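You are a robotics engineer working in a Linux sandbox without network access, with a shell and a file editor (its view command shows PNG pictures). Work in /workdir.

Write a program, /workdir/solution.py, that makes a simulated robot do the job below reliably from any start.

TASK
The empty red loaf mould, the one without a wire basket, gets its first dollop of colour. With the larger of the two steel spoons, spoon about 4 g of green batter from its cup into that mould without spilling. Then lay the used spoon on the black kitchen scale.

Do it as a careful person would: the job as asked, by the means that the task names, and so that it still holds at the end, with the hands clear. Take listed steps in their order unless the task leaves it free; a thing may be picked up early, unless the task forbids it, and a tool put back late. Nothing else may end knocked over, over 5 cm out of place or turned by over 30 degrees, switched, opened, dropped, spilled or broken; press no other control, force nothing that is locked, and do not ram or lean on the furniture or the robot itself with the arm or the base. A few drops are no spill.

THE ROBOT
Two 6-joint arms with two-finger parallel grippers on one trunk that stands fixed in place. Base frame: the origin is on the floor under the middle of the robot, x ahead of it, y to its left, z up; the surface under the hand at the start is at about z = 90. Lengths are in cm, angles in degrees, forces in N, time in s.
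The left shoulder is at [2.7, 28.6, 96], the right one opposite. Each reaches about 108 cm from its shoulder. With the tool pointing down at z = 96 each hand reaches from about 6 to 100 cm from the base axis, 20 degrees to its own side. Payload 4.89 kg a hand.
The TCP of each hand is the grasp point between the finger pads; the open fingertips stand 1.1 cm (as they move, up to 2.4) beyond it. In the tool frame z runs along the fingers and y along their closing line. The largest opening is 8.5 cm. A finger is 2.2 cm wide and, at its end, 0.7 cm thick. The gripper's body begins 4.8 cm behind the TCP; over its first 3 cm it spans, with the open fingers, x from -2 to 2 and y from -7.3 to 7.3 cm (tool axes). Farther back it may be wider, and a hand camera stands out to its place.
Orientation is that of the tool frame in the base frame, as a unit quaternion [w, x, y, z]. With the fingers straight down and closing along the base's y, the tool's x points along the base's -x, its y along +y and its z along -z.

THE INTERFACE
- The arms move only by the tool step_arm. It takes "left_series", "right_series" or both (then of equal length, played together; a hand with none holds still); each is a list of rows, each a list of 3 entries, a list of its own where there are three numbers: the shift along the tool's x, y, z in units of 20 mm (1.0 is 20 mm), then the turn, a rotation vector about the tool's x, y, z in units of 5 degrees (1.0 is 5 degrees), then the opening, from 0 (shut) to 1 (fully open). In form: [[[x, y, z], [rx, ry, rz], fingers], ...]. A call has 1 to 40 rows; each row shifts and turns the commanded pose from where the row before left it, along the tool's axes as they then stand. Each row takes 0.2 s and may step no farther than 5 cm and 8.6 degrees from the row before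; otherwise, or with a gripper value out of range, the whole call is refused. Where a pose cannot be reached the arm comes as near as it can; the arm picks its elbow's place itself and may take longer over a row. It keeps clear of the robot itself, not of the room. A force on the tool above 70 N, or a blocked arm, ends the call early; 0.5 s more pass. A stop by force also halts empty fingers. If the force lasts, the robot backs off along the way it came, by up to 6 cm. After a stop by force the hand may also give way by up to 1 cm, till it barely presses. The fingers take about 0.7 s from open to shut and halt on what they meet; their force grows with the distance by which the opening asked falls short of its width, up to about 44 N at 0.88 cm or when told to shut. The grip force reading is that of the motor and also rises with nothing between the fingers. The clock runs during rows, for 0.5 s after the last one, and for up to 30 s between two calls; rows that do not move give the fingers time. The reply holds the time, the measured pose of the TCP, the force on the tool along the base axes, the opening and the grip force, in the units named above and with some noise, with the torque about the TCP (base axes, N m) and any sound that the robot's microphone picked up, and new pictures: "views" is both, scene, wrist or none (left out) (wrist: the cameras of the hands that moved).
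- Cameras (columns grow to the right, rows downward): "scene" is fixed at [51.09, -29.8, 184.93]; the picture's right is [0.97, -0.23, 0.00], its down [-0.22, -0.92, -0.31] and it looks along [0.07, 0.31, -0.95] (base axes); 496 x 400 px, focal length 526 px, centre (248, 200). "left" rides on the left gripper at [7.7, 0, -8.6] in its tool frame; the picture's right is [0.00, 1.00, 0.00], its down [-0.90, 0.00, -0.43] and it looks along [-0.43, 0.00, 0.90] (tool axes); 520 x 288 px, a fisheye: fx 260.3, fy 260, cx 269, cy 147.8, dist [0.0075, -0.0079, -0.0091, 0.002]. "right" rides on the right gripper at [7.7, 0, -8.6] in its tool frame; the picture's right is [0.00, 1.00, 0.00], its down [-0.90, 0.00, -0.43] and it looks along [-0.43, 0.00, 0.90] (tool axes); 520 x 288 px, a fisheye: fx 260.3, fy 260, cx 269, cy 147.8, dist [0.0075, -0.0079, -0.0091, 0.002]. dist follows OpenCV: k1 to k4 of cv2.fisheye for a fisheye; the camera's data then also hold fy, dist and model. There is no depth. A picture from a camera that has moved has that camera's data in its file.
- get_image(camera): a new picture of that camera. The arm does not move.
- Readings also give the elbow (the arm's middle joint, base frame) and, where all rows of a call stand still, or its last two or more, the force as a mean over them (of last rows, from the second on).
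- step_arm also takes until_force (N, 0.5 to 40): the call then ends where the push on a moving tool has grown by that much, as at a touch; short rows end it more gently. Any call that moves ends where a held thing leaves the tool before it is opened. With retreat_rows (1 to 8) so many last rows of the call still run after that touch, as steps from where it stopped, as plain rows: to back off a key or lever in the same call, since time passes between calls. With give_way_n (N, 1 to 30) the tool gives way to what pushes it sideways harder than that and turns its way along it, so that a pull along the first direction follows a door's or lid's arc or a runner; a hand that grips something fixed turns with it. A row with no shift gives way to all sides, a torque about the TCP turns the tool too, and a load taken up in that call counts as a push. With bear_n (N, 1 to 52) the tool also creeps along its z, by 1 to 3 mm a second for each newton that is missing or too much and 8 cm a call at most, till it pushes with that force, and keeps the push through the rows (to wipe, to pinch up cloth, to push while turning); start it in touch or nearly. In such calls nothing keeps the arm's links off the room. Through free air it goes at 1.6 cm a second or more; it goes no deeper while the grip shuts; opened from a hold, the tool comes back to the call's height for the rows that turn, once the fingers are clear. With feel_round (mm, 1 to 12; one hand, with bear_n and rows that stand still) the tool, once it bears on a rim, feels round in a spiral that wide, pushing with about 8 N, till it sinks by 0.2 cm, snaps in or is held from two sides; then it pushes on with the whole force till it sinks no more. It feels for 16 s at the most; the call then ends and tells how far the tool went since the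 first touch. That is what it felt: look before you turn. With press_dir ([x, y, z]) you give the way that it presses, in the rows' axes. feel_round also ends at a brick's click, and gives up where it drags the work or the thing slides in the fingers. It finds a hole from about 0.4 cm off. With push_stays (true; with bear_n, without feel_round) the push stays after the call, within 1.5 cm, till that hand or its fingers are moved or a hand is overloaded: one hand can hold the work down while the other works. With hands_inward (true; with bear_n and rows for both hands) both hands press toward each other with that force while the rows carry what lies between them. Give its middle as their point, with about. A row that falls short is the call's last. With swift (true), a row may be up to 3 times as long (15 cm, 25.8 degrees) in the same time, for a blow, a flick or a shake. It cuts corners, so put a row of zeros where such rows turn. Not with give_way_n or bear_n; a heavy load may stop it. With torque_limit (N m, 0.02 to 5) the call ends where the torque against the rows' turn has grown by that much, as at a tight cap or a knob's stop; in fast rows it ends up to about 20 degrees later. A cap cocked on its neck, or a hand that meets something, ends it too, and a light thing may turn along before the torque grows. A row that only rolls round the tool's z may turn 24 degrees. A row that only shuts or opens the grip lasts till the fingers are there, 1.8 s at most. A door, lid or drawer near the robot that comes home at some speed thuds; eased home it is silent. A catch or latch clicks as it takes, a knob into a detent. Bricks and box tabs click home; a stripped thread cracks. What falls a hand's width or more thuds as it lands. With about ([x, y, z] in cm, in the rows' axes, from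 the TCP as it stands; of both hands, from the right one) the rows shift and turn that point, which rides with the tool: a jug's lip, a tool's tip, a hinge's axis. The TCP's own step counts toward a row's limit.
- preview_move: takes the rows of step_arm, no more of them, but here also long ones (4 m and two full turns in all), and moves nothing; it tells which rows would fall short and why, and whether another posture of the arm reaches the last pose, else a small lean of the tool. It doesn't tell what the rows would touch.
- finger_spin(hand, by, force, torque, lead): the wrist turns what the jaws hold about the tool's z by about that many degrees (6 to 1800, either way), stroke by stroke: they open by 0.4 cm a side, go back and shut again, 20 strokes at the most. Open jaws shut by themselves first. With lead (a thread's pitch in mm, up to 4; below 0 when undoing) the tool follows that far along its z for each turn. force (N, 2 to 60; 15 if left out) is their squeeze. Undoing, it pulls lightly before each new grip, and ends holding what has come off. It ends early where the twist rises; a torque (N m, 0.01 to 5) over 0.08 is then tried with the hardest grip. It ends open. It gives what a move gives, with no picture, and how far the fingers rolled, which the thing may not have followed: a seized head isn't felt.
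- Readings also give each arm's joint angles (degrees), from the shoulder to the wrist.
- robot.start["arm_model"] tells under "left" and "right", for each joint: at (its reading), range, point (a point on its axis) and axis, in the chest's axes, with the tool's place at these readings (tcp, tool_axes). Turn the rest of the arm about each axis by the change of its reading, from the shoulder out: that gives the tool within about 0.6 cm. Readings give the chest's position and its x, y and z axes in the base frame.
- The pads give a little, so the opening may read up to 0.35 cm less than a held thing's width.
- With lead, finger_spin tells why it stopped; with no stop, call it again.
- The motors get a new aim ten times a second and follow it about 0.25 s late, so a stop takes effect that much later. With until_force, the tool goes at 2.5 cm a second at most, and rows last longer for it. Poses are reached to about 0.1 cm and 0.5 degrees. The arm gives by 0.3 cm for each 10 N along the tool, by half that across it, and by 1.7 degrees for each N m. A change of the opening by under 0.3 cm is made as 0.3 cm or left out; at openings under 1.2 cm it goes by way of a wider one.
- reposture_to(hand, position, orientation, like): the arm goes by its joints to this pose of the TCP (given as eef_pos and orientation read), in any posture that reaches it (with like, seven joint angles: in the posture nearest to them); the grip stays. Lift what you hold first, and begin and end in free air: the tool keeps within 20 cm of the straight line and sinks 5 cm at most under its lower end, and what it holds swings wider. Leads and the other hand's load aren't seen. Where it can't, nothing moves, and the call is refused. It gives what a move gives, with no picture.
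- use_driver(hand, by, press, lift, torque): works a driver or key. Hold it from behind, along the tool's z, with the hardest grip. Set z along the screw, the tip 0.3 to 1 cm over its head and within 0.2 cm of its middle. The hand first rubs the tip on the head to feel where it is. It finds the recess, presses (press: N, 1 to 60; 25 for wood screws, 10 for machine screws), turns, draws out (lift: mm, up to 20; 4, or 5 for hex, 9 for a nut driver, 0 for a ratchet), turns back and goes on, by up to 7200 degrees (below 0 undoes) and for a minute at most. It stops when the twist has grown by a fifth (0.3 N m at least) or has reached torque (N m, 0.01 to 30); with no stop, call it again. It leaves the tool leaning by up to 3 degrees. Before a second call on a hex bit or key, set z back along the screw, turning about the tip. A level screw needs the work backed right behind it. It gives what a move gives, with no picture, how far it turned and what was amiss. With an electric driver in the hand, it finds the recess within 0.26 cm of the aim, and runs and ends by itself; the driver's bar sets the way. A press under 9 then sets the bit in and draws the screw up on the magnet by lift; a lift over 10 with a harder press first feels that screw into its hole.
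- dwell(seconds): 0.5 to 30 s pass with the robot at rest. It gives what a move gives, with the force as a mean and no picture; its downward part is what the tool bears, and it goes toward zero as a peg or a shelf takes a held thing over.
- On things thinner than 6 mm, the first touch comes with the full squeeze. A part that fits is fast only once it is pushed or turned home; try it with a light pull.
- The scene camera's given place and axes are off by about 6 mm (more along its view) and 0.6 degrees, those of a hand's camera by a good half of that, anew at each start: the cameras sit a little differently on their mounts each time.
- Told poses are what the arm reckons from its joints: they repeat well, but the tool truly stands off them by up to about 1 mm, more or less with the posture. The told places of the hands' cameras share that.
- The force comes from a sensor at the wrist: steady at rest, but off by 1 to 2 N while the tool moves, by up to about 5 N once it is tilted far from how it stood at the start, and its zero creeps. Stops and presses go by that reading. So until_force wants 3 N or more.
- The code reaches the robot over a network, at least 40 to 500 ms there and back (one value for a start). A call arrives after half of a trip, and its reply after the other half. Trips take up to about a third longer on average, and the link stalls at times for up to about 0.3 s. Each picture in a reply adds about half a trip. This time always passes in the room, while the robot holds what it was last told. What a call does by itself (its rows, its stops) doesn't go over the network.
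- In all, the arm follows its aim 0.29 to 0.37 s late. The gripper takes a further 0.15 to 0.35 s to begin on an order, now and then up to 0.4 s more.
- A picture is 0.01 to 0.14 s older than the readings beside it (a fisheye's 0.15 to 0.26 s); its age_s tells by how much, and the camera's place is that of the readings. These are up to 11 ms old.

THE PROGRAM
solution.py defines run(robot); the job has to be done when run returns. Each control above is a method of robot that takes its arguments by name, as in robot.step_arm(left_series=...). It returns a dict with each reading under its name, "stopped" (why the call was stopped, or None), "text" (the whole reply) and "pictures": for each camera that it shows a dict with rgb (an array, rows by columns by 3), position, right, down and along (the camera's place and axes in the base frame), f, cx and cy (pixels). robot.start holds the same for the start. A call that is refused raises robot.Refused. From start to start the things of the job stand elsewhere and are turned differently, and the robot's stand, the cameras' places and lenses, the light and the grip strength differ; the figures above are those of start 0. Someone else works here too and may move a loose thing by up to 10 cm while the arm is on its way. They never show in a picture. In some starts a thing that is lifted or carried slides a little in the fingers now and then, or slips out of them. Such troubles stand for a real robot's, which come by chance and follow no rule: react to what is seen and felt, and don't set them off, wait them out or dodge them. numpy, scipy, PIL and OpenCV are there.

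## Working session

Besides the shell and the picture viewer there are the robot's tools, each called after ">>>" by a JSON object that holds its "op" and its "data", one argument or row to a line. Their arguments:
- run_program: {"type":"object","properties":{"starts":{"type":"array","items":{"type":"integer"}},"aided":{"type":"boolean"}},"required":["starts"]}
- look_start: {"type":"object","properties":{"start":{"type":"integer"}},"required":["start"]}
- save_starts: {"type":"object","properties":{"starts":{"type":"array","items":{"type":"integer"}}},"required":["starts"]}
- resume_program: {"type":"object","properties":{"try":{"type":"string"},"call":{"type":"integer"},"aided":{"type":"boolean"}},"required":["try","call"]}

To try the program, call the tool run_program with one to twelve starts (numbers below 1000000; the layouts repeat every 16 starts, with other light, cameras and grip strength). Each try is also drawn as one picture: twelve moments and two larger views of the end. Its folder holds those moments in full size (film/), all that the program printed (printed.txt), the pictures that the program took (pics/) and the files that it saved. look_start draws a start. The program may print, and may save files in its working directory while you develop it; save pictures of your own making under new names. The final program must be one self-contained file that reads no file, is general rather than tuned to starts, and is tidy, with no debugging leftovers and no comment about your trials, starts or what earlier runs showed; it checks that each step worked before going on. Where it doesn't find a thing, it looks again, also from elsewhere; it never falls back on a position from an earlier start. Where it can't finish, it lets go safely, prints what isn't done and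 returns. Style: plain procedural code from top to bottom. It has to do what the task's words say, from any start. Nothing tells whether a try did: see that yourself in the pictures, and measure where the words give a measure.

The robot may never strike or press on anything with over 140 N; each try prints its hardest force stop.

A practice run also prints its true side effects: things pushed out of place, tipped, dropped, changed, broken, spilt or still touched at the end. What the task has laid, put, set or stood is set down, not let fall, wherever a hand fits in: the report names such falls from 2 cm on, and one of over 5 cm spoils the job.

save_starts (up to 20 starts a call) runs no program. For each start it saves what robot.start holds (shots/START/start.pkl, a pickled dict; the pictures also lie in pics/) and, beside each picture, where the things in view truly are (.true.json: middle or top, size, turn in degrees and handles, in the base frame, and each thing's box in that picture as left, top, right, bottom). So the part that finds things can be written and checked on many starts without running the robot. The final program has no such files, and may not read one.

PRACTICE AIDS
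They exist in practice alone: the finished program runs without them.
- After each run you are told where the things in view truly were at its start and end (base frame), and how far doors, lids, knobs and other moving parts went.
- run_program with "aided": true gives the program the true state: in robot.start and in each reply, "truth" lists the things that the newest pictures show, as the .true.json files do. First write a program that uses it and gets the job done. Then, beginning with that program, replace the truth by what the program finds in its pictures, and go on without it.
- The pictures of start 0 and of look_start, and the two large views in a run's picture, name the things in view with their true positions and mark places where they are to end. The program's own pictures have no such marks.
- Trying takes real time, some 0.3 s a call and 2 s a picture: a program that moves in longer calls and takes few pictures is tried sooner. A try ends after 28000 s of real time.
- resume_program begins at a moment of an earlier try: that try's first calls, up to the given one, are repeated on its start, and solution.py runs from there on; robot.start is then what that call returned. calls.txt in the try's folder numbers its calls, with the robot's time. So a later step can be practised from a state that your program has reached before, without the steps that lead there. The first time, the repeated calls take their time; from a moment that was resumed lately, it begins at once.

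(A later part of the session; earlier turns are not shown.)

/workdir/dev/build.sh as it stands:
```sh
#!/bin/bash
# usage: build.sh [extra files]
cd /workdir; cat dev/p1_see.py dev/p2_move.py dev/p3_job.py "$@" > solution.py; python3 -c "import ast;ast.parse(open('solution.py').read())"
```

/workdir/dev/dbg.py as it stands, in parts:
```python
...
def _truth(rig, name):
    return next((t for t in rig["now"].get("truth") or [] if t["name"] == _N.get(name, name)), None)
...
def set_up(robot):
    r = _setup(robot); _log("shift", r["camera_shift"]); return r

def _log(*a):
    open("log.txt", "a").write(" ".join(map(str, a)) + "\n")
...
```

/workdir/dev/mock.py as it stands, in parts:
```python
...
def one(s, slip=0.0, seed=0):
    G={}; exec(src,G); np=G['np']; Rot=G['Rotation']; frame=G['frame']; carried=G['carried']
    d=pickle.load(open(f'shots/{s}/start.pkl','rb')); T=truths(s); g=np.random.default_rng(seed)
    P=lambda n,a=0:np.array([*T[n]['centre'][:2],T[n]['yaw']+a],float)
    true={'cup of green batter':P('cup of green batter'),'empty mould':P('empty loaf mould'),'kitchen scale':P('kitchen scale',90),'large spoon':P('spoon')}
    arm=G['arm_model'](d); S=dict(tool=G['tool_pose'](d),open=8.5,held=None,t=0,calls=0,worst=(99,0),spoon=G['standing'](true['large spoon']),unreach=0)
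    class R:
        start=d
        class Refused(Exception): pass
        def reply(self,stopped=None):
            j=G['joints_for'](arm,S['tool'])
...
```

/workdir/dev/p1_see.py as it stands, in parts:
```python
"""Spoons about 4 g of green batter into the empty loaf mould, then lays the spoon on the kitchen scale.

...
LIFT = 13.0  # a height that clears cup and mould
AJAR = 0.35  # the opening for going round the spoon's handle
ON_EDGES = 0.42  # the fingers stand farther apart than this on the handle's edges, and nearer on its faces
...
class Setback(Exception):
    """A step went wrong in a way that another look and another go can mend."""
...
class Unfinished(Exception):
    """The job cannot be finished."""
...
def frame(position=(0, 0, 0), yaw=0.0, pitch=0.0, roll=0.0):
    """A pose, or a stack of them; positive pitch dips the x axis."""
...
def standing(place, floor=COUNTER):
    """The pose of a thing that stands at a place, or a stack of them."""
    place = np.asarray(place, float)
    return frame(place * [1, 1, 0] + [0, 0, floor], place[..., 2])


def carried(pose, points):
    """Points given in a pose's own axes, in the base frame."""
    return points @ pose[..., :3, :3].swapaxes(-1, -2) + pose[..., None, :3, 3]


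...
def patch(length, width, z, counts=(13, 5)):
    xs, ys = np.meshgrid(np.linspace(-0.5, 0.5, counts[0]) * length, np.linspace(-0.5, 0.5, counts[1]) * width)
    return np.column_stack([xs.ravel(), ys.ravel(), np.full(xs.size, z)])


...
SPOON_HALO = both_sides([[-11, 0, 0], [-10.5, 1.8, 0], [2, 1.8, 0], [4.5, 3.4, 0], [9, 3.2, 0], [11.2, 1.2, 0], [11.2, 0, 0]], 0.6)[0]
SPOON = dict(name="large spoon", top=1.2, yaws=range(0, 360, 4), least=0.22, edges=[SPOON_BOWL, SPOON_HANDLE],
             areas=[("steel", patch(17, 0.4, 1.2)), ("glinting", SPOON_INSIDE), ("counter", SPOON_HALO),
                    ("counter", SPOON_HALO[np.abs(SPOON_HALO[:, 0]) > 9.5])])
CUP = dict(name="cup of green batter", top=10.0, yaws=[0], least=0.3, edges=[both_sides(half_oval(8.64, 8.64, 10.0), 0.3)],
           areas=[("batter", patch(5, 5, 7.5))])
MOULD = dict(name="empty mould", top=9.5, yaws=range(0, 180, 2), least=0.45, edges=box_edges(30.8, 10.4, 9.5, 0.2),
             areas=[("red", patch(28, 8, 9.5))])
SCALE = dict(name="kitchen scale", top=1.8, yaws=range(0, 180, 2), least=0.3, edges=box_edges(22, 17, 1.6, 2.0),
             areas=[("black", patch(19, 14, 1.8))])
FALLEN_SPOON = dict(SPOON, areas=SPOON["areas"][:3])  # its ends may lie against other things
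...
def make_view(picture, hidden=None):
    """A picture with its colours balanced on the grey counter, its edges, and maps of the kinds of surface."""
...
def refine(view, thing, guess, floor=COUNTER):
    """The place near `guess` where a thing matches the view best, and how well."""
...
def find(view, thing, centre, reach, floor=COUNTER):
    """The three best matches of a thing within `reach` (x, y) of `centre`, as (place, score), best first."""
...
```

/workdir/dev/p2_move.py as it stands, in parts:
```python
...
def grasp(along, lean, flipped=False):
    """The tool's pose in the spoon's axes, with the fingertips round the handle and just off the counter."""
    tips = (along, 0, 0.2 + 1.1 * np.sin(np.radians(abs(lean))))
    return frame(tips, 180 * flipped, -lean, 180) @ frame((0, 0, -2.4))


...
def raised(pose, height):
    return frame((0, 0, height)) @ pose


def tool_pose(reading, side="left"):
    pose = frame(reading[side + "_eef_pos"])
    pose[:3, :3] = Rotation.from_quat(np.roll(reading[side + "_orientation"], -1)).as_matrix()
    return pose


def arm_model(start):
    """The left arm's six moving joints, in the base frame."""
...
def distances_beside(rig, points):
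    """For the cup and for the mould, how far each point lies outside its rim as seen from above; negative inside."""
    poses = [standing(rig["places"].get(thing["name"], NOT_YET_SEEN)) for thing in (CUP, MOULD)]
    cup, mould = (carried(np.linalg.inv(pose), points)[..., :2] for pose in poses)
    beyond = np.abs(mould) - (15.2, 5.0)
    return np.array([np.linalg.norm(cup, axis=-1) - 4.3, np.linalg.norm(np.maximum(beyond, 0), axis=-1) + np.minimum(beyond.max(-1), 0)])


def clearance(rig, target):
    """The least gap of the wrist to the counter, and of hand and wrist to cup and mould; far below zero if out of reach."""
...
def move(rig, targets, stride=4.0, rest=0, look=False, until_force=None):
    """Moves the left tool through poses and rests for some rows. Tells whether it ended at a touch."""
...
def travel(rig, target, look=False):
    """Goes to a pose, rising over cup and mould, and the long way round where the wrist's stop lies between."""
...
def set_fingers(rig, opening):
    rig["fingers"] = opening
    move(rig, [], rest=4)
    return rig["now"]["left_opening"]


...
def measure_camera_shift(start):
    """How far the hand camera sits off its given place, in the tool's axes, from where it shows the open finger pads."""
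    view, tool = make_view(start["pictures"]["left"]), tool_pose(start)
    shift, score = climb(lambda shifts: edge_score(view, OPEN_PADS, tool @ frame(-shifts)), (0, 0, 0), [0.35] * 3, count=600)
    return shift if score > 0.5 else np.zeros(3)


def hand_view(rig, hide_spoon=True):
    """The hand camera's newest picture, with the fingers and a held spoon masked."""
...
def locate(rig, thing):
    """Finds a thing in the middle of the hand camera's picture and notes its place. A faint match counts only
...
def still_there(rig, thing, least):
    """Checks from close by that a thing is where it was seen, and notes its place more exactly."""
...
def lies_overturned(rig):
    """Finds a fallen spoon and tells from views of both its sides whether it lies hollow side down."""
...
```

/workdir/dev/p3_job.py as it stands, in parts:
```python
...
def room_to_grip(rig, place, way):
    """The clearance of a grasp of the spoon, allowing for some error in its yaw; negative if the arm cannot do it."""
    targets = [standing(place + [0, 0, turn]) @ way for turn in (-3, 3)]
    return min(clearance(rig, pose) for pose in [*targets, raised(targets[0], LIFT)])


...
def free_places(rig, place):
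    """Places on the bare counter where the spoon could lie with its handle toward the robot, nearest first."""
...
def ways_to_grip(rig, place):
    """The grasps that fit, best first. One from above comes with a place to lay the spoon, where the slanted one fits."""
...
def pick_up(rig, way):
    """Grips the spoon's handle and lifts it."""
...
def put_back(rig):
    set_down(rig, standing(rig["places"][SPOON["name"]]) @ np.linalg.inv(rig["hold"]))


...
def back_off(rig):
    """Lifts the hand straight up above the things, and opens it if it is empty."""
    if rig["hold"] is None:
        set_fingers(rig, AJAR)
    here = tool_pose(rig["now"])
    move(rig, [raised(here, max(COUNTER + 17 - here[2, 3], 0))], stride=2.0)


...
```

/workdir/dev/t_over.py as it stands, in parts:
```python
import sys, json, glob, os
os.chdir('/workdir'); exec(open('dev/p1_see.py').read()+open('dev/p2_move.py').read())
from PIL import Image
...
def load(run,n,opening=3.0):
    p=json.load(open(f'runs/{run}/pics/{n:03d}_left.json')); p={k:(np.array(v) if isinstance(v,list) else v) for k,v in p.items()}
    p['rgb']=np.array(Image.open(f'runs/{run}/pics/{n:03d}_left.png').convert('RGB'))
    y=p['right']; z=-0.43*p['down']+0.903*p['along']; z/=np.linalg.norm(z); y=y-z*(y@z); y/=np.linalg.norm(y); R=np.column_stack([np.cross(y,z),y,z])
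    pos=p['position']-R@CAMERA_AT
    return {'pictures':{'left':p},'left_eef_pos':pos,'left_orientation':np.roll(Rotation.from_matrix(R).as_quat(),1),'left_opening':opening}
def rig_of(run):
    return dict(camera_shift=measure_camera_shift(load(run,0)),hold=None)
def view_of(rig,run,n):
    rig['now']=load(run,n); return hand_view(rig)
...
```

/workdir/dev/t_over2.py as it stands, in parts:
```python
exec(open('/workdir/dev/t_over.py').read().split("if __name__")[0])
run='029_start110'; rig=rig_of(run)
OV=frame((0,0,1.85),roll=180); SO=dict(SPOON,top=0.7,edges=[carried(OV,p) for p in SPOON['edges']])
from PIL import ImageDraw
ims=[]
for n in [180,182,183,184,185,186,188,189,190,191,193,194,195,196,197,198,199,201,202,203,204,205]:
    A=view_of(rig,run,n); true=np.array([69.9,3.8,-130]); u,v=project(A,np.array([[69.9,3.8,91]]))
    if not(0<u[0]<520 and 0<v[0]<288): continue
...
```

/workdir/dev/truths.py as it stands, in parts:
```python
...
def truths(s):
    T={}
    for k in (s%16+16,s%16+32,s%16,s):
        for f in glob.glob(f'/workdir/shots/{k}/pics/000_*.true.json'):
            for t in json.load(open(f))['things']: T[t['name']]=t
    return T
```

```bash
cd /workdir; cp old/v4/p*.py dev/ 2>/dev/null; ls old/v4; diff <(cat dev/p1_see.py dev/p2_move.py dev/p3_job.py) old/v4/solution.py && echo same
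cat > dev/ed.py <<'E'
def sub(old,new):
    hits=[p for p in ('/workdir/dev/p1_see.py','/workdir/dev/p2_move.py','/workdir/dev/p3_job.py') if old in open(p).read()]
    assert len(hits)==1,('hits',hits,old); s=open(hits[0]).read(); assert s.count(old)==1,(old,s.count(old)); open(hits[0],'w').write(s.replace(old,new))
E
cd dev; python3 - <<'E'
from ed import sub
sub('''SPOON_ON_PAN = dict(''','''FALLEN_SPOON = dict(SPOON, areas=SPOON["areas"][:3])  # its ends may lie against other things
OVERTURN = frame((0, 0, 1.85), roll=180)
OVERTURNED_SPOON = dict(FALLEN_SPOON, edges=[carried(OVERTURN, part) for part in SPOON["edges"]])
SPOON_ON_PAN = dict(''')
sub('''for flipped in (False, True)]
''','''for flipped in (False, True)]
AT_HANDLE_END = [grasp(-7, lean, True) for lean in (-25, -12, 0)]
''')
sub('''                rig["hold"] = None
                raise Setback("the spoon has slipped''','''                rig["places"][SPOON["name"]] = (tool_pose(rig["now"]) @ rig["hold"])[:3, 3] * [1, 1, 0]
                rig.update(hold=None, fallen=True)
                raise Setback("the spoon has slipped''')
sub('''def pick_up(rig, way):''','''def pick_up(rig, way, spoon=SPOON):''')
sub('''    if not still_there(rig, SPOON, 0.35):''','''    if not still_there(rig, spoon, 0.35):''')
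sub('''def take_spoon(rig):''','''def lies_overturned(rig, target):
    """Feels just above a grasp for the end of the handle, which stands off the counter only if the spoon is overturned."""
    travel(rig, raised(target, LIFT))
    rig["fingers"] = 0.55
    move(rig, [raised(target, 3.0)])
    move(rig, [raised(target, 0.7)], stride=0.3, until_force=4)
    felt = set_fingers(rig, 0.0) > ON_EDGES
    set_fingers(rig, AJAR)
    move(rig, [raised(target, LIFT)])
    return felt


def swivel(way):
    """Tool poses, in the axes of a place, that stand an overturned spoon on its tip and lower its handle backward.
    The counter keeps the bowl up, so the handle swivels between the fingers."""
    shares = np.linspace(0, 1, 25)
    slopes = np.radians(78 - 70 * shares)
    ends = np.column_stack([9 - 16 * np.cos(slopes), 0 * shares, 1 + 16 * np.sin(slopes)])
    return frame(ends, pitch=78 + 60 * shares ** 2) @ frame((7, 0, -0.2)) @ OVERTURN @ way


def right_fallen_spoon(rig):
    """Sees to it that the spoon lies hollow side up."""
    seen = locate(rig, FALLEN_SPOON)
    place = refine(hand_view(rig), OVERTURNED_SPOON, seen)[0]
    goals = free_places(rig, place)[:40]
    way = next((way for way in AT_HANDLE_END if room_to_grip(rig, place, way) > 0), None)
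    if way is None or not lies_overturned(rig, standing(place) @ way):
        return
    goal = next((goal for goal in goals if all(clearance(rig, pose) > 1 for pose in standing(goal) @ swivel(way)[::6])), None)
    if goal is None:
        raise Unfinished("there is no room to turn the spoon over")
    rig["places"][SPOON["name"]] = place
    pick_up(rig, way, OVERTURNED_SPOON)
    path = standing(goal) @ swivel(way)
    travel(rig, path[0])
    move(rig, path[1:])
    rig["hold"], rig["places"][SPOON["name"]] = np.linalg.inv(path[-1]) @ raised(standing(goal), 2.0), goal
    put_back(rig)


def take_spoon(rig):''')
sub('''    for attempt in range(5):
        ways = list(islice(ways_to_grip(rig, locate(rig, SPOON))''','''    if rig["fallen"]:
        right_fallen_spoon(rig)
    for attempt in range(5):
        ways = list(islice(ways_to_grip(rig, locate(rig, FALLEN_SPOON if rig["fallen"] else SPOON))''')
sub('grasps_tried=0, tipped=False','grasps_tried=0, fallen=False, tipped=False')
E
cd ..; cat > dev/t_swivel.py <<'E'
import sys, pickle, os
sys.path.insert(0,'/workdir/dev'); from truths import truths
os.chdir('/workdir'); exec(open('dev/p1_see.py').read()+open('dev/p2_move.py').read()+open('dev/p3_job.py').read())
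np.set_printoptions(precision=1,suppress=True,linewidth=200)
g=np.random.default_rng(0)
for s in (0,3,5,14):
    d=pickle.load(open(f'shots/{s}/start.pkl','rb')); T=truths(s)
    P=lambda n,a=0:np.array([*T[n]['centre'][:2],T[n]['yaw']+a],float)
    rig=dict(arm=arm_model(d),hold=None,now=d,camera_shift=np.zeros(3),places={'cup of green batter':P('cup of green batter'),'empty mould':P('empty loaf mould'),'kitchen scale':P('kitchen scale',90)})
    scene=make_view(d['pictures']['scene']); scene_view=lambda rig:scene; hv=hand_view(rig); hand_view=lambda rig:hv
    out=[]
    for i in range(30):
        place=np.array([g.uniform(62,90),g.uniform(5,58),g.uniform(-180,180)])
        if distances_beside(rig,carried(standing(place),patch(19,3,0))).min()<0: continue
        k=next((k for k,way in enumerate(AT_HANDLE_END) if room_to_grip(rig,place,way)>0),None)
        if k is None: out.append(f'noway{place}'); continue
        goals=free_places(rig,place)[:40]; way=AT_HANDLE_END[k]
        j=next((j for j,goal in enumerate(goals) if all(clearance(rig,p)>1 for p in standing(goal)@swivel(way)[::6])),None)
        out.append(f'{k}:{j}' if j is not None else f'nogoal{k}{place}{len(goals)}')
    print(s,*out)
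    from importlib import reload
    exec(open('dev/p2_move.py').read())
for way in AT_HANDLE_END:
    for p in swivel(way)[::6]: print(p[:3,3],'z',p[:3,2],'x',p[:3,0],'tips',carried(p,np.array([[1.1,0,2.4],[-1.1,0,2.4]]))[:,2])
E
OMP_NUM_THREADS=1 python3 dev/t_swivel.py
```

```text
p1_see.py
p2_move.py
p3_job.py
solution.py
same
0 nogoal2[  79.8   19.3 -165.2]40 0:0 0:0 noway[  88.2   48.2 -179. ] 0:0 noway[  70.4   27.4 -169.8] 0:0 noway[ 79.2  25.3 179. ] 0:0 nogoal2[  81.3   25.6 -131.4]40 0:0 nogoal1[ 75.6  52.1 156.3]40 0:0 0:2 0:0 noway[  68.7   51.5 -158.9] noway[  73.3   15.5 -147.3] 0:0 0:0 0:0 noway[ 73.9  37.9 178.2] noway[88.6 29.4 92.8] nogoal2[ 75.9  33.1 102.9]40 0:0 noway[88.1 11.1 82.4]
3 noway[  88.    56.3 -174.7] noway[ 86.2  57.  164.6] 0:0 0:0 0:0 noway[  62.8   43.1 -174.2] noway[ 83.2  32.2 154.5] noway[  63.9   49.6 -156. ] noway[ 71.6  27.8 167.8] 0:0 0:0 0:0 nogoal1[  78.6   50.  -127.6]40 noway[  73.4   53.2 -164.5] 0:0 0:0 0:0 0:0 0:0 0:0
5 nogoal1[  80.8   42.9 -119.9]40 0:0 0:0 0:0 nogoal2[ 78.2  36.9 166.5]40 noway[ 86.5  30.  148.5] nogoal2[  83.4   53.5 -134.1]40 nogoal1[  79.8   31.3 -121.1]40 noway[ 74.9  31.9 104.3] 0:0 noway[ 84.6  30.9 175.9] 0:0 0:0 noway[  80.3   53.4 -156.5] 0:0 noway[  73.8   51.5 -148.7] 0:0 0:0 noway[72.1 27.1 14.9] noway[  65.2   26.6 -179.9]
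14 nogoal2[  82.8   50.1 -130. ]40 nogoal2[ 81.7  48.5 173.5]40 noway[ 85.6  27.5 172.7] noway[89.3 31.7 91.2] noway[ 87.6  30.2 131. ] 0:0 0:0 noway[ 88.1  41.3 116.6] noway[  87.1   35.9 -165.5] nogoal2[ 81.9  35.2 117.3]40 nogoal1[ 76.9  48.1 178.9]40 0:0 0:0 0:0 0:0 noway[  75.6   52.6 -149. ] nogoal1[  81.5   22.4 -116.9]40 0:0 0:0 nogoal1[77.6  5.6 76.7]40 0:0 0:0 0:0 0:0 0:0
[ 4.3 -0.  17.4] z [ 1.   0.  -0.2] x [ 0.2 -0.   1. ] tips [17.9 15.8]
[-0.2 -0.  15.8] z [ 1.   0.  -0.3] x [ 0.3 -0.   1. ] tips [16.1 14. ]
[-3.8 -0.  13. ] z [ 0.9  0.  -0.5] x [ 0.5 -0.   0.9] tips [12.8 10.9]
[-6.2 -0.   9.3] z [ 0.7  0.  -0.7] x [ 0.7 -0.   0.7] tips [8.3 6.8]
[-6.9 -0.   4.8] z [ 0.3  0.  -1. ] x [ 1.  -0.   0.3] tips [2.8 2.2]
[ 4.5 -0.  16.9] z [1. 0. 0.] x [-0. -0.  1.] tips [18.  15.8]
[-0.1 -0.  15.3] z [ 1.   0.  -0.1] x [ 0.1 -0.   1. ] tips [16.2 14. ]
[-3.8 -0.  12.5] z [ 1.   0.  -0.3] x [ 0.3 -0.   1. ] tips [12.9 10.8]
[-6.3 -0.   8.8] z [ 0.8  0.  -0.6] x [ 0.6 -0.   0.8] tips [8.4 6.5]
[-7.2 -0.   4.4] z [ 0.5  0.  -0.9] x [ 0.9 -0.   0.5] tips [2.9 1.8]
[ 4.7 -0.  16.5] z [1.  0.  0.2] x [-0.2 -0.   1. ] tips [18.  15.9]
[ 0.2 -0.  14.8] z [1.  0.  0.1] x [-0.1 -0.   1. ] tips [16.2 14. ]
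[-3.7 -0.  12. ] z [ 1.   0.  -0.1] x [ 0.1 -0.   1. ] tips [12.9 10.7]
[-6.3 -0.   8.2] z [ 0.9  0.  -0.4] x [ 0.4 -0.   0.9] tips [8.4 6.3]
[-7.5 -0.   3.9] z [ 0.7  0.  -0.7] x [ 0.7 -0.   0.7] tips [2.9 1.4]
```

```bash
cd /workdir/dev; python3 - <<'E'
from ed import sub
sub('''AT_HANDLE_END = [grasp(-7, lean, True) for lean in (-25, -12, 0)]''','''AT_HANDLE_END = [grasp(-7, lean * side, side < 0) for lean in (30, 20) for side in (1, -1)]''')
E
cd ..; OMP_NUM_THREADS=1 python3 dev/t_swivel.py | head -4
cat > dev/y1.py <<'E'


_to = right_fallen_spoon
def move(rig, targets, _m=move, **k):
    if _watch: k["look"] = True
    try:
        return _m(rig, targets, **k)
    finally:
        if _watch:
            t = _truth(rig, "spoon") or {}
            print(rig["now"]["t"], np.array(rig["now"]["left_eef_pos"]), "open", rig["now"]["left_opening"], "F", rig["now"]["left_contact_force"], t.get("centre"), t.get("yaw"), t.get("tilt"), str(rig["now"]["stopped"])[:30])
_watch = []
_pu = pick_up
def pick_up(rig, *a):
    _watch.append(1); _pu(rig, *a)
def run(robot):
    rig = dict(robot=robot, arm=arm_model(robot.start), camera_shift=np.array([0.61, 0.18, -0.59]), now=robot.start,
               places={CUP["name"]: np.array([61.7, -7, 0]), MOULD["name"]: np.array([88.5, 1.7, 90]), SCALE["name"]: np.array([75, -27, 0]), SPOON["name"]: np.array([72, 25, 0.])},
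               fingers=AJAR, hold=None, slip=np.zeros(6), grasps_tried=0, fallen=True, tipped=False, served=False)
    for i in range(3):
        try:
            _watch.clear()
            if i: back_off(rig)
            right_fallen_spoon(rig); print(_truth(rig, "spoon")); return
        except Setback as s: print(s)
E
dev/build.sh dev/dbg.py dev/y1.py
```

```text
0 noway[  79.8   19.3 -165.2] 0:0 1:0 noway[  88.2   48.2 -179. ] 1:0 2:0 0:0 noway[ 79.2  25.3 179. ] 0:0 noway[  81.3   25.6 -131.4] 0:0 noway[ 75.6  52.1 156.3] 0:0 0:0 0:0 2:0 2:0 0:0 0:0 0:0 noway[ 73.9  37.9 178.2] noway[88.6 29.4 92.8] 0:0 0:0 noway[88.1 11.1 82.4]
3 noway[  88.    56.3 -174.7] noway[ 86.2  57.  164.6] 0:0 0:0 0:0 0:0 noway[ 83.2  32.2 154.5] 0:0 noway[ 71.6  27.8 167.8] 0:0 0:0 0:0 noway[  78.6   50.  -127.6] noway[  73.4   53.2 -164.5] 0:0 0:0 0:0 0:0 0:0 0:0
5 noway[  80.8   42.9 -119.9] 1:0 0:0 0:0 noway[ 78.2  36.9 166.5] noway[ 86.5  30.  148.5] noway[  83.4   53.5 -134.1] 2:0 noway[ 74.9  31.9 104.3] 0:0 noway[ 84.6  30.9 175.9] 0:0 0:0 noway[  80.3   53.4 -156.5] 0:0 noway[  73.8   51.5 -148.7] 0:0 0:0 noway[72.1 27.1 14.9] 0:0
14 noway[  82.8   50.1 -130. ] noway[ 81.7  48.5 173.5] noway[ 85.6  27.5 172.7] noway[89.3 31.7 91.2] noway[ 87.6  30.2 131. ] 0:0 2:0 noway[ 88.1  41.3 116.6] noway[  87.1   35.9 -165.5] noway[ 81.9  35.2 117.3] noway[ 76.9  48.1 178.9] 0:0 0:0 0:0 1:0 noway[  75.6   52.6 -149. ] 2:0 2:0 0:0 2:0 0:0 0:0 2:0 0:0 0:0
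```

>>> {"op": "resume_program", "data": {
  "try": "029_start110",
  "call": 50,
  "aided": true
}}

```text
start 110: the program crashed; ended at 255 s after 53 calls; force stops 0; side effects: dessert spoon is still touched; picture: runs/032_start110/film.png
truly, at the start (base frame, cm): spoon middle [62.6, 52.8, 90.9], turned 127.0 degrees; cup of green batter middle [61.7, -7.0, 95.0], turned -110.0 degrees; empty loaf mould middle [88.5, 1.7, 94.7], turned -92.0 degrees; kitchen scale pan top [76.8, -27.0, 91.8], turned -90.0 degrees; kitchen scale tare button middle [66.4, -32.5, 91.9], slid to -0.0 (shut 0.0, open 0.2); kitchen scale middle [75.0, -27.0, 90.9], turned -90.0 degrees
truly, at the end (base frame, cm): spoon middle [79.3, 31.9, 92.7], turned -30.0 degrees; cup of green batter middle [61.7, -7.0, 95.0], turned -110.0 degrees; empty loaf mould middle [88.5, 1.7, 94.7], turned -92.0 degrees; kitchen scale pan top [76.8, -27.0, 91.8], turned -90.0 degrees; pink spatula spoon middle [91.2, 30.8, 90.4], turned -47.0 degrees; mixing pitcher middle [100.4, 65.5, 97.8], turned -10.0 degrees
truly, parts that move: kitchen scale tare button slides from 0 (shut) to 2 (open) mm: -0 at the start, -0 to -0 on the way, -0 at the end; trigger of the thermometer slides from 0 (shut) to 5 (open) mm: -0 at the start, -0 to -0 on the way, -0 at the end; top left drawer unit drawer slides from 0 (shut) to 475 (open) mm: 0 at the start, 0 to 0 on the way, 0 at the end
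one
165.6 [75.52 28.61 95.81] open 1.25 F [0.6, 0.5, 0.8] [74.3, 19.9, 94.0] -98.0 177 None
168.6 [ 75.37  27.85 106.7 ] open 0.0 F [0.5, 0.6, 0.6] [75.4, 27.6, 91.0] -119.0 177 None
the spoon has slipped out of the fingers
193.1 [ 79.81  35.15 105.86] open 2.95 F [-0.2, 0.0, 0.4] [75.4, 27.6, 91.0] -119.0 177 None
194.9 [79.72 35.05 96.37] open 2.95 F [-0.1, -0.2, 1.1] [75.4, 27.6, 91.0] -119.0 177 None
199.0 [79.34 34.68 92.55] open 2.95 F [-0.2, 0.3, 2.4] [75.4, 27.6, 91.0] -119.0 177 stopped in row 16 (left hand):
200.4 [79.32 34.69 92.78] open 2.95 F [-0.2, -0.2, 1.4] [75.4, 27.6, 91.0] -119.0 177 None
203.0 [79.32 34.69 92.78] open 1.25 F [-0.2, -0.3, 1.4] [75.4, 27.6, 91.0] -119.0 177 None
204.8 [79.37 34.7  95.83] open 1.25 F [-0.6, -0.2, 0.7] [75.4, 27.6, 94.0] -119.0 177 None
207.6 [ 79.29  34.19 106.81] open 0.0 F [0.1, -0.1, 0.9] [76.4, 30.0, 91.0] -121.0 177 None
the spoon has slipped out of the fingers
230.5 [ 80.94  37.21 105.81] open 2.95 F [-0.3, 0.5, 1.7] [76.4, 30.0, 91.0] -122.0 177 None
232.3 [80.83 37.16 96.33] open 2.95 F [0.2, -0.4, 1.2] [76.4, 30.0, 91.0] -122.0 177 None
236.4 [80.76 37.02 92.56] open 2.95 F [-0.1, -0.4, 2.0] [76.4, 30.0, 91.0] -122.0 177 stopped in row 17 (left hand):
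237.8 [80.63 37.05 92.74] open 2.95 F [-0.5, -0.1, 1.7] [76.4, 30.0, 91.0] -122.0 177 None
240.4 [80.63 37.06 92.75] open 1.25 F [-0.3, 0.0, 1.5] [76.3, 30.1, 91.0] -121.0 177 None
242.2 [80.69 36.99 95.87] open 1.25 F [-0.8, 0.2, 0.5] [76.4, 30.0, 94.1] -121.0 176 None
249.1 [ 82.26  30.08 107.59] open 1.25 F [3.2, 1.1, 0.6] [85.2, 28.4, 99.9] -31.0 77 None
255.1 [72.8  35.59 94.9 ] open 1.25 F [1.1, 0.6, 1.4] [79.3, 31.9, 92.7] -30.0 16 None
Traceback (most recent call last):
  File "solution.py", line 983, in run
    right_fallen_spoon(rig); print(_truth(rig, "spoon")); return
    ~~~~~~~~~~~~~~~~~~^^^^^
  File "solution.py", line 680, in right_fallen_spoon
    move(rig, path[1:])
    ~~~~^^^^^^^^^^^^^^^
  File "solution.py", line 966, in move
    return _m(rig, targets, **k)
  File "solution.py", line 934, in move
    if n["stopped"] or k.get("until_force") or not targets:
                                                   ^^^^^^^
ValueError: The truth value of an array with more than one element is ambiguous. Use a.any() or a.all()
```

```bash
cd /workdir; for d in runs/024_* runs/031_* runs/032_* runs/015_start{5,29,38} runs/019_start47; do echo "$(basename $d) slips=$(grep -c 'slipped' $d/printed.txt) $(grep -E '^  t .*open (0\.[2-9]|1\.)' $d/log.txt | awk '{for(i=1;i<=NF;i++) if($i=="open") printf "%s/%s ", $(i+1), $(i+2)}' | cut -c1-150)"; done; sed -i 's/or not targets:/or not len(targets):/' dev/dbg.py
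```

```text
024_start1 slips=0 0.64/40.8 0.64/40.9 0.67/41.5 0.67/41.1 0.61/40.9 
024_start10 slips=4 0.64/32.7 0.64/32.4 0.64/33.5 0.64/32.3 0.64/32.7 0.64/33.0 0.64/32.5 0.64/32.9 0.64/33.2 0.64/32.8 0.64/33.3 0.64/33.3 0.61/32.3 
024_start12 slips=0 0.64/26.1 0.64/25.6 0.68/26.6 0.68/26.6 0.64/25.9 
024_start15 slips=0 0.63/35.7 0.63/35.4 0.63/35.9 0.63/36.1 0.63/35.7 
024_start17 slips=0 0.63/26.7 0.63/27.0 0.63/26.9 0.63/26.5 0.63/27.3 
024_start20 slips=2 0.6/30.8 0.64/30.7 0.6/30.9 0.64/30.5 0.68/31.1 0.68/31.7 0.6/31.1 0.6/30.8 
024_start22 slips=0 0.68/36.2 0.68/36.4 0.65/36.6 0.65/36.1 0.65/35.9 
024_start23 slips=0 0.64/28.4 0.64/29.1 0.64/29.0 0.64/29.4 0.59/29.1 
024_start26 slips=0 0.65/38.8 0.65/38.5 0.65/39.4 0.65/39.0 0.65/38.9 
024_start28 slips=0 0.64/34.4 0.64/34.4 0.64/35.2 0.64/34.6 0.64/34.9 
024_start4 slips=1 0.64/26.0 0.64/25.7 0.64/26.5 0.64/26.0 0.64/26.2 0.64/25.5 
024_start6 slips=0 0.68/35.8 0.68/35.8 0.64/35.6 0.64/36.1 0.64/35.6 
031_start100 slips=1 1.96/0.2 0.32/37.9 0.32/37.9 0.32/37.9 
031_start101 slips=0 1.9/0.0 0.31/24.0 0.27/23.8 0.31/23.8 0.31/24.6 0.27/23.9 0.27/23.5 
031_start103 slips=0 0.32/33.8 0.28/33.9 1.96/0.0 
032_start110 slips=2 1.25/27.2 1.25/26.5 1.25/26.7 1.25/26.9 1.25/26.5 1.25/26.9 
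015_start5 slips=4 0.72/35.3 1.0/36.8 1.0/36.8 1.0/36.6 1.0/36.8 0.96/36.7 0.96/37.1 0.92/36.8 
015_start29 slips=2 1.01/40.6 1.01/41.2 1.01/40.8 1.01/41.2 1.01/40.7 1.01/40.4 0.95/40.8 0.95/40.3 0.28/34.9 
015_start38 slips=3 0.76/43.5 0.76/44.1 1.01/44.0 1.01/43.4 1.01/44.0 1.01/43.6 1.01/43.7 0.29/38.9 1.01/44.2 1.01/43.5 1.01/43.7 1.01/44.0 1.01/43.9 1.01/43.5 1.04/44.2 
019_start47 slips=4 0.68/36.0 0.65/36.6 0.65/37.2 0.65/37.9 0.65/36.9 0.65/36.5 0.65/37.2 0.65/37.4 0.65/37.3 0.65/37.1 0.59/36.4 
```

```bash
cd /workdir; for d in runs/024_start{10,20,4} runs/019_start47; do echo == $d; grep -E '^hold|^  t .*open (0\.|1\.)|set_down|^load' $d/log.txt | grep -v "open 0.0 0.0 F" | awk '/^hold/{print substr($0,1,95); next} /^  t/{printf "   G t=%s open %s\n",$2,$(NF>0?0:0)~/open/?gensub(/.*open ([0-9.]+).*/,"\\1",1):""; next} {print substr($0,1,20)}' 2>/dev/null | head -42 || true; done 2>&1 | head -120
```

```text
== runs/024_start10
   G t=45.7 open 0.64
set_down [78.03 55.4
   G t=57.0 open 0.64
   G t=75.7 open 0.64
   G t=78.2 open 0.64
hold t 78.2 True [0. 0. 0. 0. 0. 0.] 0.70 open 0.64 centre err [-0.22  0.03 -0.03] tilt 8 est 0
   G t=108.8 open 0.64
set_down [65.55 32.2
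   G t=116.7 open 0.64
   G t=135.4 open 0.64
   G t=156.5 open 0.64
   G t=177.6 open 0.64
   G t=180.1 open 0.64
hold t 180.1 True [0. 0. 0. 0. 0. 0.] 0.78 open 0.64 centre err [-0.05 -0.02 -0.04] tilt 8 est 
   G t=201.0 open 0.64
   G t=203.5 open 0.64
hold t 203.5 True [0. 0. 0. 0. 0. 0.] 0.75 open 0.64 centre err [-0.11  0.18 -0.06] tilt 4 est 
hold t 207.7 True [0. 0. 0. 0. 0. 0.] 0.65 open 0.64 centre err [-0.06  0.1   0.16] tilt 4 est 
hold t 217.4 True [-0.06 -0.21 -0.11 -0.01 10.61 -0.79] 0.64 open 0.64 centre err [-0.29  0.02 
load 5.28 0.64
hold t 220.0 True [-0.06 -0.21 -0.11 -0.01 10.61 -0.79] 0.79 open 0.64 centre err [-0.34  0.13 
hold t 229.7 True [-0.06 -0.21 -0.11 -0.01 10.61 -0.79] 0.78 open 0.61 centre err [-0.35  0.07 
load 4.45 0.78
hold t 232.9 True [-0.06 -0.21 -0.11 -0.01 10.61 -0.79] 0.66 open 0.61 centre err [-0.22 -0.07 
hold t 246.0 True [-0.06 -0.21 -0.11 -0.01 10.61 -0.79] 0.64 open 0.61 centre err [-0.26 -0.07 
load 0.00 0.64
hold t 251.6 True [ 0.07 -0.09 -0.04 -0.06 19.9  -7.09] 0.73 open 0.61 centre err [-0.16 -0.1  
set_down [ 71.14 -21
   G t=258.8 open 0.61
== runs/024_start20
   G t=49.6 open 0.6
   G t=83.4 open 0.64
   G t=116.8 open 0.6
set_down [82.91 49.0
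   G t=130.6 open 0.64
   G t=150.8 open 0.68
   G t=153.5 open 0.68
hold t 153.5 True [0. 0. 0. 0. 0. 0.] 0.56 open 0.68 centre err [ 0.3  -0.18  0.03] tilt 3 est 
hold t 158.1 True [0. 0. 0. 0. 0. 0.] 0.79 open 0.68 centre err [ 0.15 -0.23 -0.03] tilt 3 est 
hold t 168.1 True [0. 0. 0. 0. 0. 0.] 0.77 open 0.64 centre err [ 0.15 -0.16 -0.08] tilt 3 est 
load 3.37 0.77
hold t 170.3 True [0. 0. 0. 0. 0. 0.] 0.79 open 0.64 centre err [ 0.16 -0.18  0.02] tilt 3 est 
hold t 180.4 True [0. 0. 0. 0. 0. 0.] 0.67 open 0.6 centre err [ 0.09 -0.08  0.36] tilt 5 est 0
load 3.69 0.67
hold t 183.6 True [0. 0. 0. 0. 0. 0.] 0.75 open 0.6 centre err [ 0.06 -0.1   0.33] tilt 5 est 0
hold t 196.7 True [0. 0. 0. 0. 0. 0.] 0.72 open 0.6 centre err [ 0.07 -0.13  0.32] tilt 6 est 0
load 0.00 0.72
hold t 202.5 True [0. 0. 0. 0. 0. 0.] 0.64 open 0.6 centre err [ 0.06 -0.1   0.36] tilt 5 est 0
set_down [ 76.58 -26
   G t=208.8 open 0.6
   G t=212.1 open 0.6
== runs/024_start4
   G t=55.3 open 0.64
set_down [81.81 50.0
   G t=68.4 open 0.64
   G t=88.2 open 0.64
   G t=108.5 open 0.64
   G t=111.1 open 0.64
hold t 111.1 True [0. 0. 0. 0. 0. 0.] 0.73 open 0.64 centre err [ 0.11 -0.05 -0.04] tilt 12 est
hold t 115.7 True [ -0.14   0.19  -0.05   0.04  -0.65 -15.35] 0.76 open 0.64 centre err [ 0.19 
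hold t 125.9 True [ -0.14   0.19  -0.05   0.04  -0.65 -15.35] 0.57 open 0.64 centre err [0.09 0
load 4.31 0.57
hold t 129.4 True [ -0.14   0.19  -0.05   0.04  -0.65 -15.35] 0.49 open 0.64 centre err [0.18 0
hold t 142.7 True [ -0.14   0.19  -0.05   0.04  -0.65 -15.35] 0.58 open 0.64 centre err [0.23 0
load 0.00 0.58
hold t 147.0 True [ -0.14   0.19  -0.05   0.04  -0.65 -15.35] 0.73 open 0.64 centre err [0.23 0
set_down [ 76.24 -26
   G t=153.8 open 0.64
== runs/019_start47
   G t=78.4 open 0.68
   G t=115.5 open 0.65
set_down [75.26 29.4
   G t=132.3 open 0.65
   G t=150.9 open 0.65
   G t=153.4 open 0.65
hold t 153.4 True [-0.12 -0.08  0.   -0.03 -1.46  2.83] 0.80 open 0.65 centre err [-0.18  0.02 
   G t=180.6 open 0.65
set_down [77.15 28.2
   G t=207.1 open 0.65
   G t=209.6 open 0.65
hold t 209.6 True [-0.1  -0.06  0.02  0.12 -0.4   2.94] 0.53 open 0.65 centre err [-0.22  0.05 
   G t=230.2 open 0.65
   G t=232.7 open 0.65
hold t 232.7 True [-0.01 -0.14 -0.1  -0.03 -0.92  5.72] 0.54 open 0.65 centre err [-0.21 -0.   
hold t 236.7 True [-0.06 -0.08 -0.02 -0.   -0.22  4.77] 0.81 open 0.65 centre err [-0.16  0.08 
hold t 245.8 True [ 0.08 -0.12 -0.1   0.03  0.2   3.8 ] 0.80 open 0.65 centre err [-0.17 -0.07 
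load 0.00 0.40
hold t 247.6 True [ 0.02 -0.06 -0.34  0.03 -1.94  1.76] 0.82 open 0.65 centre err [-0.13 -0.07 
hold t 256.6 True [ 0.04 -0.04 -0.12 -0.03  2.4  -2.71] 0.73 open 0.65 centre err [-0.11  0.08 
load 0.00 0.43
hold t 258.6 True [ 0.08 -0.03 -0.09  0.06  2.78 -3.54] 0.79 open 0.65 centre err [-0.14  0.07 
hold t 267.6 True [ 0.04 -0.04 -0.09 -0.17  2.41 -1.25] 0.78 open 0.65 centre err [-0.13  0.07 
load 0.00 0.15
hold t 269.3 True [ 0.01 -0.1  -0.08 -0.1   1.74  0.9 ] 0.81 open 0.65 centre err [-0.12  0.1  
hold t 278.5 True [-0.13 -0.13 -0.17  0.04  5.4   0.17] 0.75 open 0.65 centre err [-0.21  0.17 
load 0.00 0.19
hold t 282.7 True [ 0.07 -0.04 -0.1  -0.07 17.15 -1.62] 0.68 open 0.59 centre err [-0.01 -0.03 
set_down [ 76.33 -31
   G t=289.6 open 0.59
```

```bash
cd /workdir/dev; python3 - <<'E'
from ed import sub
s=open('p3_job.py').read()
a=s.index('def right_fallen_spoon'); b=s.index('def take_spoon')
s=s[:a]+'''def right_fallen_spoon(rig):
    """Sees to it that the spoon lies hollow side up. If it cannot be swivelled as it lies, it is laid round first."""
    for _ in range(5):
        seen = locate(rig, FALLEN_SPOON)
        place = refine(hand_view(rig), OVERTURNED_SPOON, seen)[0]
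        goals = free_places(rig, place)[:40]
        way = next((way for way in AT_HANDLE_END if room_to_grip(rig, place, way) > 0), None)
        if way is None or not feel_raised_end(rig, standing(place) @ way):
            return
        for poses, goal in product((swivel(way), raised(way, 2.0)[None]), goals):
            path = standing(goal) @ poses
            if all(clearance(rig, pose) > 1 for pose in path[::6]):
                break
        else:
            raise Unfinished("there is no room to turn the spoon over")
        rig["places"][SPOON["name"]] = place
        pick_up(rig, way, OVERTURNED_SPOON)
        travel(rig, path[0])
        move(rig, path[1:])
        rig["hold"], rig["places"][SPOON["name"]] = np.linalg.inv(path[-1]) @ raised(standing(goal), 2.0), goal
        put_back(rig)
    raise Unfinished("the spoon does not stay hollow side up")


'''+s[b:]
s=s.replace('def lies_overturned(rig, target)','def feel_raised_end(rig, target)')
open('p3_job.py','w').write(s)
sub('for lean in (30, 20) for side in (1, -1)]','for lean in (30, 20, 0, -20) for side in (1, -1)]')
E
cd ..; cat > dev/t_fallen.py <<'E'
import sys, pickle, os, glob
os.chdir('/workdir'); exec(open('dev/p1_see.py').read()+open('dev/p2_move.py').read())
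np.set_printoptions(precision=1,suppress=True,linewidth=200)
from multiprocessing import Pool
def one(f):
    rig=pickle.load(open(f,'rb'))
    if rig['hold'] is not None: return []
    t=next((t for t in rig['now']['truth'] if t['name']=='spoon'),None); view=hand_view(rig); out=[]
    for name,T in (('strict',SPOON),('fallen',FALLEN_SPOON)):
        for p,s in find(view,T,rig['spot'],(16,16)):
            d=np.linalg.norm(p[:2]-t['centre'][:2]) if t else 99
            out.append((name,'true' if d<1.5 else 'near' if d<12 else 'false',round(float(s),2),f,p))
    return out
fs=sorted(glob.glob('runs/024_*/d*_find_*.pkl'))
with Pool(os.cpu_count()) as P: R=sum(P.map(one,fs),[])
for name in ('strict','fallen'):
    print(name,'true',sorted(r[2] for r in R if r[:2]==(name,'true'))[:12])
    print(name,'near',sorted(r[2] for r in R if r[:2]==(name,'near'))[-8:])
    for r in sorted((r for r in R if r[:2]==(name,'false')),key=lambda r:-r[2])[:8]: print('  ',r[2:])
E
nproc; time OMP_NUM_THREADS=1 python3 dev/t_fallen.py
```

```text
2
strict true [0.22, 0.24, 0.26, 0.26, 0.26, 0.28, 0.29, 0.29, 0.31, 0.34, 0.34, 0.34]
strict near [0.16, 0.16, 0.17, 0.17, 0.18, 0.18, 0.23, 0.23]
   (0.22, 'runs/024_start4/d03_find_batter.pkl', array([ 70.6,  58.4, 339.5]))
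   (0.19, 'runs/024_start10/d10_find_spoon.pkl', array([ 68.4,  22. , 113.3]))
   (0.19, 'runs/024_start17/d02_find_mould.pkl', array([ 74.5,   5.3, 102.6]))
   (0.18, 'runs/024_start6/d01_find_scale.pkl', array([ 72.8, -40.9, 163.1]))
   (0.17, 'runs/024_start1/d01_find_scale.pkl', array([ 77.1, -13.2, 345.5]))
   (0.17, 'runs/024_start15/d01_find_scale.pkl', array([ 77. , -23.1, 346.3]))
   (0.16, 'runs/024_start12/d01_find_scale.pkl', array([ 77.1, -18.6, 345.7]))
   (0.16, 'runs/024_start23/d01_find_scale.pkl', array([ 72.7, -35.7, 163.8]))
fallen true [0.19, 0.25, 0.25, 0.26, 0.27, 0.29, 0.3, 0.32, 0.34, 0.34, 0.35, 0.36]
fallen near [0.25, 0.27, 0.29, 0.32, 0.33, 0.35, 0.36, 0.4]
   (0.29, 'runs/024_start4/d03_find_batter.pkl', array([ 70.4,  58.4, 339.7]))
   (0.27, 'runs/024_start10/d10_find_spoon.pkl', array([ 68.5,  22.1, 114.4]))
   (0.26, 'runs/024_start1/d04_find_batter.pkl', array([ 74.4,  15.2, 271. ]))
   (0.25, 'runs/024_start1/d01_find_scale.pkl', array([ 76.8, -13.6, 350.6]))
   (0.25, 'runs/024_start6/d01_find_scale.pkl', array([ 73.1, -40.6, 166.9]))
   (0.24, 'runs/024_start12/d01_find_scale.pkl', array([ 76.7, -18.6, 345.5]))
   (0.24, 'runs/024_start12/d03_find_batter.pkl', array([56.2, -0.3, 87.4]))
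   (0.24, 'runs/024_start12/d03_find_batter.pkl', array([56.3,  3.9, 87.6]))
real	1m27.357s
user	2m49.836s
sys	0m0.859s
```

```bash
cd /workdir; python3 - <<'E'
s=open('dev/t_fallen.py').read()
s=s.replace("for name,T in (('strict',SPOON),('fallen',FALLEN_SPOON)):","for name,T in MODELS.items():").replace("for name in ('strict','fallen'):","for name in MODELS:")
s=s.replace("def one(f):","""H=SPOON_HALO
MODELS=dict(a=dict(SPOON,areas=SPOON['areas'][:2]+[('counter',H[H[:,0]<6]),('counter',H[H[:,0]<-9.5])]), b=dict(SPOON,areas=SPOON['areas'][:3]+[('counter',H[H[:,0]<-9.5])]))
def one(f):""")
s+='''
exec(open('/workdir/dev/t_over.py').read().split("if __name__")[0])
run='029_start110'; rig=rig_of(run)
for n in (189,190,193,204):
    A=view_of(rig,run,n)
    for k,T in dict(MODELS,strict=SPOON).items(): print(n,k,[(p,round(s,2)) for p,s in find(A,T,np.array([70,8.]),(16,16))])
'''
open('dev/t_fallen2.py','w').write(s)
E
OMP_NUM_THREADS=1 python3 dev/t_fallen2.py
```

```text
a true [0.18, 0.19, 0.2, 0.21, 0.22, 0.24, 0.26, 0.27, 0.28, 0.28, 0.31, 0.31]
a near [0.21, 0.22, 0.22, 0.22, 0.36, 0.39, 0.39, 0.42]
   (0.32, 'runs/024_start1/d04_find_batter.pkl', array([ 74.4,  15.3, 270.8]))
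   (0.32, 'runs/024_start4/d03_find_batter.pkl', array([ 70.4,  58.4, 339.5]))
   (0.29, 'runs/024_start10/d03_find_batter.pkl', array([ 51.5,  12.2, 273.8]))
   (0.24, 'runs/024_start23/d03_find_batter.pkl', array([ 77.4, -17.2, 180. ]))
   (0.23, 'runs/024_start20/d03_find_batter.pkl', array([ 78.2,   9.4, 258.6]))
   (0.23, 'runs/024_start22/d03_find_batter.pkl', array([72.9,  2.3, 89.8]))
   (0.23, 'runs/024_start6/d04_find_batter.pkl', array([72.6,  2. , 92.5]))
   (0.22, 'runs/024_start15/d01_find_scale.pkl', array([ 64.1, -37.7,  72.3]))
b true [0.18, 0.19, 0.19, 0.22, 0.25, 0.25, 0.28, 0.29, 0.3, 0.31, 0.32, 0.34]
b near [0.2, 0.2, 0.21, 0.28, 0.33, 0.34, 0.36, 0.38]
   (0.29, 'runs/024_start4/d03_find_batter.pkl', array([ 70.4,  58.4, 339.4]))
   (0.26, 'runs/024_start1/d04_find_batter.pkl', array([ 74.4,  15.2, 271.3]))
   (0.21, 'runs/024_start1/d01_find_scale.pkl', array([ 76.7, -13.2, 345.9]))
   (0.2, 'runs/024_start4/d01_find_scale.pkl', array([ 87.6, -20.9, 170.3]))
   (0.2, 'runs/024_start6/d22_find_spoon.pkl', array([ 87.6, -26.1, 170.4]))
   (0.19, 'runs/024_start12/d23_find_spoon.pkl', array([ 87.6, -21.3, 170. ]))
   (0.19, 'runs/024_start20/d01_find_scale.pkl', array([ 86.8, -21.1, 170.7]))
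   (0.19, 'runs/024_start20/d28_find_spoon.pkl', array([ 87.2, -20.9, 171.1]))
189 a [(array([ 68.99,   6.16, 239.59]), np.float64(0.38)), (array([ 58.81,  -7.2 , 278.02]), np.float64(0.21)), (array([ 77.58,  16.15, 262.36]), np.float64(0.16))]
189 b [(array([ 68.99,   6.16, 239.61]), np.float64(0.34)), (array([60.46, -3.25, 39.61]), np.float64(0.14)), (array([ 77.6 ,  16.14, 262.38]), np.float64(0.13))]
189 strict [(array([ 68.99,   6.16, 239.55]), np.float64(0.21)), (array([ 78.06,  15.56, 255.05]), np.float64(0.13)), (array([60.45, -3.23, 39.09]), np.float64(0.12))]
190 a [(array([ 69.58,   5.33, 234.57]), np.float64(0.3)), (array([ 78.81,  13.44, 244.16]), np.float64(0.18)), (array([ 58.62,  -7.18, 284.25]), np.float64(0.13))]
190 b [(array([ 69.58,   5.32, 234.44]), np.float64(0.29)), (array([60.81, -4.03, 41.73]), np.float64(0.14)), (array([58.71, -0.88,  8.05]), np.float64(0.12))]
190 strict [(array([ 69.4 ,   5.1 , 234.27]), np.float64(0.22)), (array([ 77.84,   2.31, 103.23]), np.float64(0.16)), (array([58.69, -0.66,  5.09]), np.float64(0.11))]
193 a [(array([ 69.52,   3.74, 227.48]), np.float64(0.32)), (array([ 78.28,  -3.24, 285.42]), np.float64(0.13)), (array([ 67.5 ,  -6.06, 112.2 ]), np.float64(0.1))]
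193 b [(array([ 69.52,   3.75, 227.48]), np.float64(0.26)), (array([ 78.29,  -3.24, 285.36]), np.float64(0.12)), (array([ 67.49,  -6.06, 112.23]), np.float64(0.1))]
193 strict [(array([ 69.52,   3.74, 227.43]), np.float64(0.17)), (array([ 77.74,  -2.59, 273.42]), np.float64(0.1)), (array([ 57.85,  -6.77, 278.08]), np.float64(0.07))]
204 a [(array([ 70.3 ,   6.14, 234.35]), np.float64(0.31)), (array([ 80.3 ,  -5.84, 283.15]), np.float64(0.17)), (array([ 58.26,  -5.44, 267.16]), np.float64(0.1))]
204 b [(array([ 70.3 ,   6.14, 234.38]), np.float64(0.28)), (array([ 80.3 ,  -5.84, 283.16]), np.float64(0.15)), (array([ 58.17,  -6.78, 265.51]), np.float64(0.08))]
204 strict [(array([65.6 , -4.89, 79.96]), np.float64(0.2)), (array([ 70.3 ,   6.14, 234.33]), np.float64(0.15)), (array([62.19, -3.75, 48.99]), np.float64(0.08))]
```

```bash
cd /workdir/dev; python3 - <<'E'
from ed import sub
sub('''FALLEN_SPOON = dict(SPOON, areas=SPOON["areas"][:3])  # its ends may lie against other things
''','''CROWDED_SPOON = dict(SPOON, areas=[*SPOON["areas"][:3], ("counter", SPOON_HALO[SPOON_HALO[:, 0] < -9.5])])
''')
sub('dict(FALLEN_SPOON, edges','dict(CROWDED_SPOON, edges')
sub('seen = locate(rig, FALLEN_SPOON)','seen = locate_spoon(rig)')
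sub('locate(rig, FALLEN_SPOON if rig["fallen"] else SPOON)','locate_spoon(rig)')
sub('''def still_there(rig, thing, least):''','''def locate_spoon(rig):
    """Looks for the spoon lying free, and then for it with its bowl against another thing."""
    try:
        return locate(rig, SPOON)
    except Unfinished:
        return locate(rig, CROWDED_SPOON)


def still_there(rig, thing, least):''')
E
cd ..; cat > dev/y2.py <<'E'


def overturn(rig, yaw):
    rig["fallen"] = False
    take_spoon(rig); put_back(rig)
    place = locate(rig, SPOON); goals = free_places(rig, place)[:40]
    way = grasp(-4, 30)
    shares = np.linspace(0, 1, 25); slopes = np.radians(78 - 70 * shares)
    ends = np.column_stack([9 - 13 * np.cos(slopes), 0 * shares, 1.5 + 13 * np.sin(slopes)])
    poses = frame(ends, pitch=78 + 50 * shares ** 2) @ frame((4, 0, 0.5), roll=180) @ way
    for goal in goals:
        path = standing(goal) @ poses
        if all(clearance(rig, pose) > -1 for pose in path[::6]): break
    else: raise Setback("no room to overturn")
    pick_up(rig, way); travel(rig, path[0]); move(rig, path[1:])
    rig["hold"], rig["places"][SPOON["name"]] = np.linalg.inv(path[-1]) @ raised(standing(goal), 2.5), goal
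    put_back(rig)
    place = refine(hand_view(rig), OVERTURNED_SPOON, locate(rig, SPOON))[0]
    new = np.array([*goal[:2], yaw])
    for way in [grasp(-3, 0, f) for f in (False, True)]:
        if min(room_to_grip(rig, p, way) for p in (place, new)) > 1:
            pick_up(rig, way, OVERTURNED_SPOON); rig["places"][SPOON["name"]] = new; put_back(rig); break
_fr = feel_raised_end
def feel_raised_end(rig, target):
    t = _truth(rig, "spoon"); r = _fr(rig, target); print("felt", int(r), t and (t["yaw"], t["tilt"]), end="; "); _log("felt", r); return r
def run(robot):
    rig = set_up(robot)
    for thing in (SCALE, MOULD, CUP): locate(rig, thing)
    seed = int(abs(robot.start["left_eef_pos"][0] + rig["places"][CUP["name"]][0]) * 100)
    for yaw in np.random.default_rng(seed).uniform(-180, 180, 2):
        for step in (lambda: overturn(rig, yaw), lambda: right_fallen_spoon(rig)):
            for i in range(4):
                try:
                    if i: back_off(rig)
                    step(); break
                except Setback as s: print(str(s)[:40], end="; ")
                except Unfinished as s: print(s); return
        print("|", end=" ")
E
dev/build.sh dev/dbg.py dev/y2.py
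```

```text
(no output)
```

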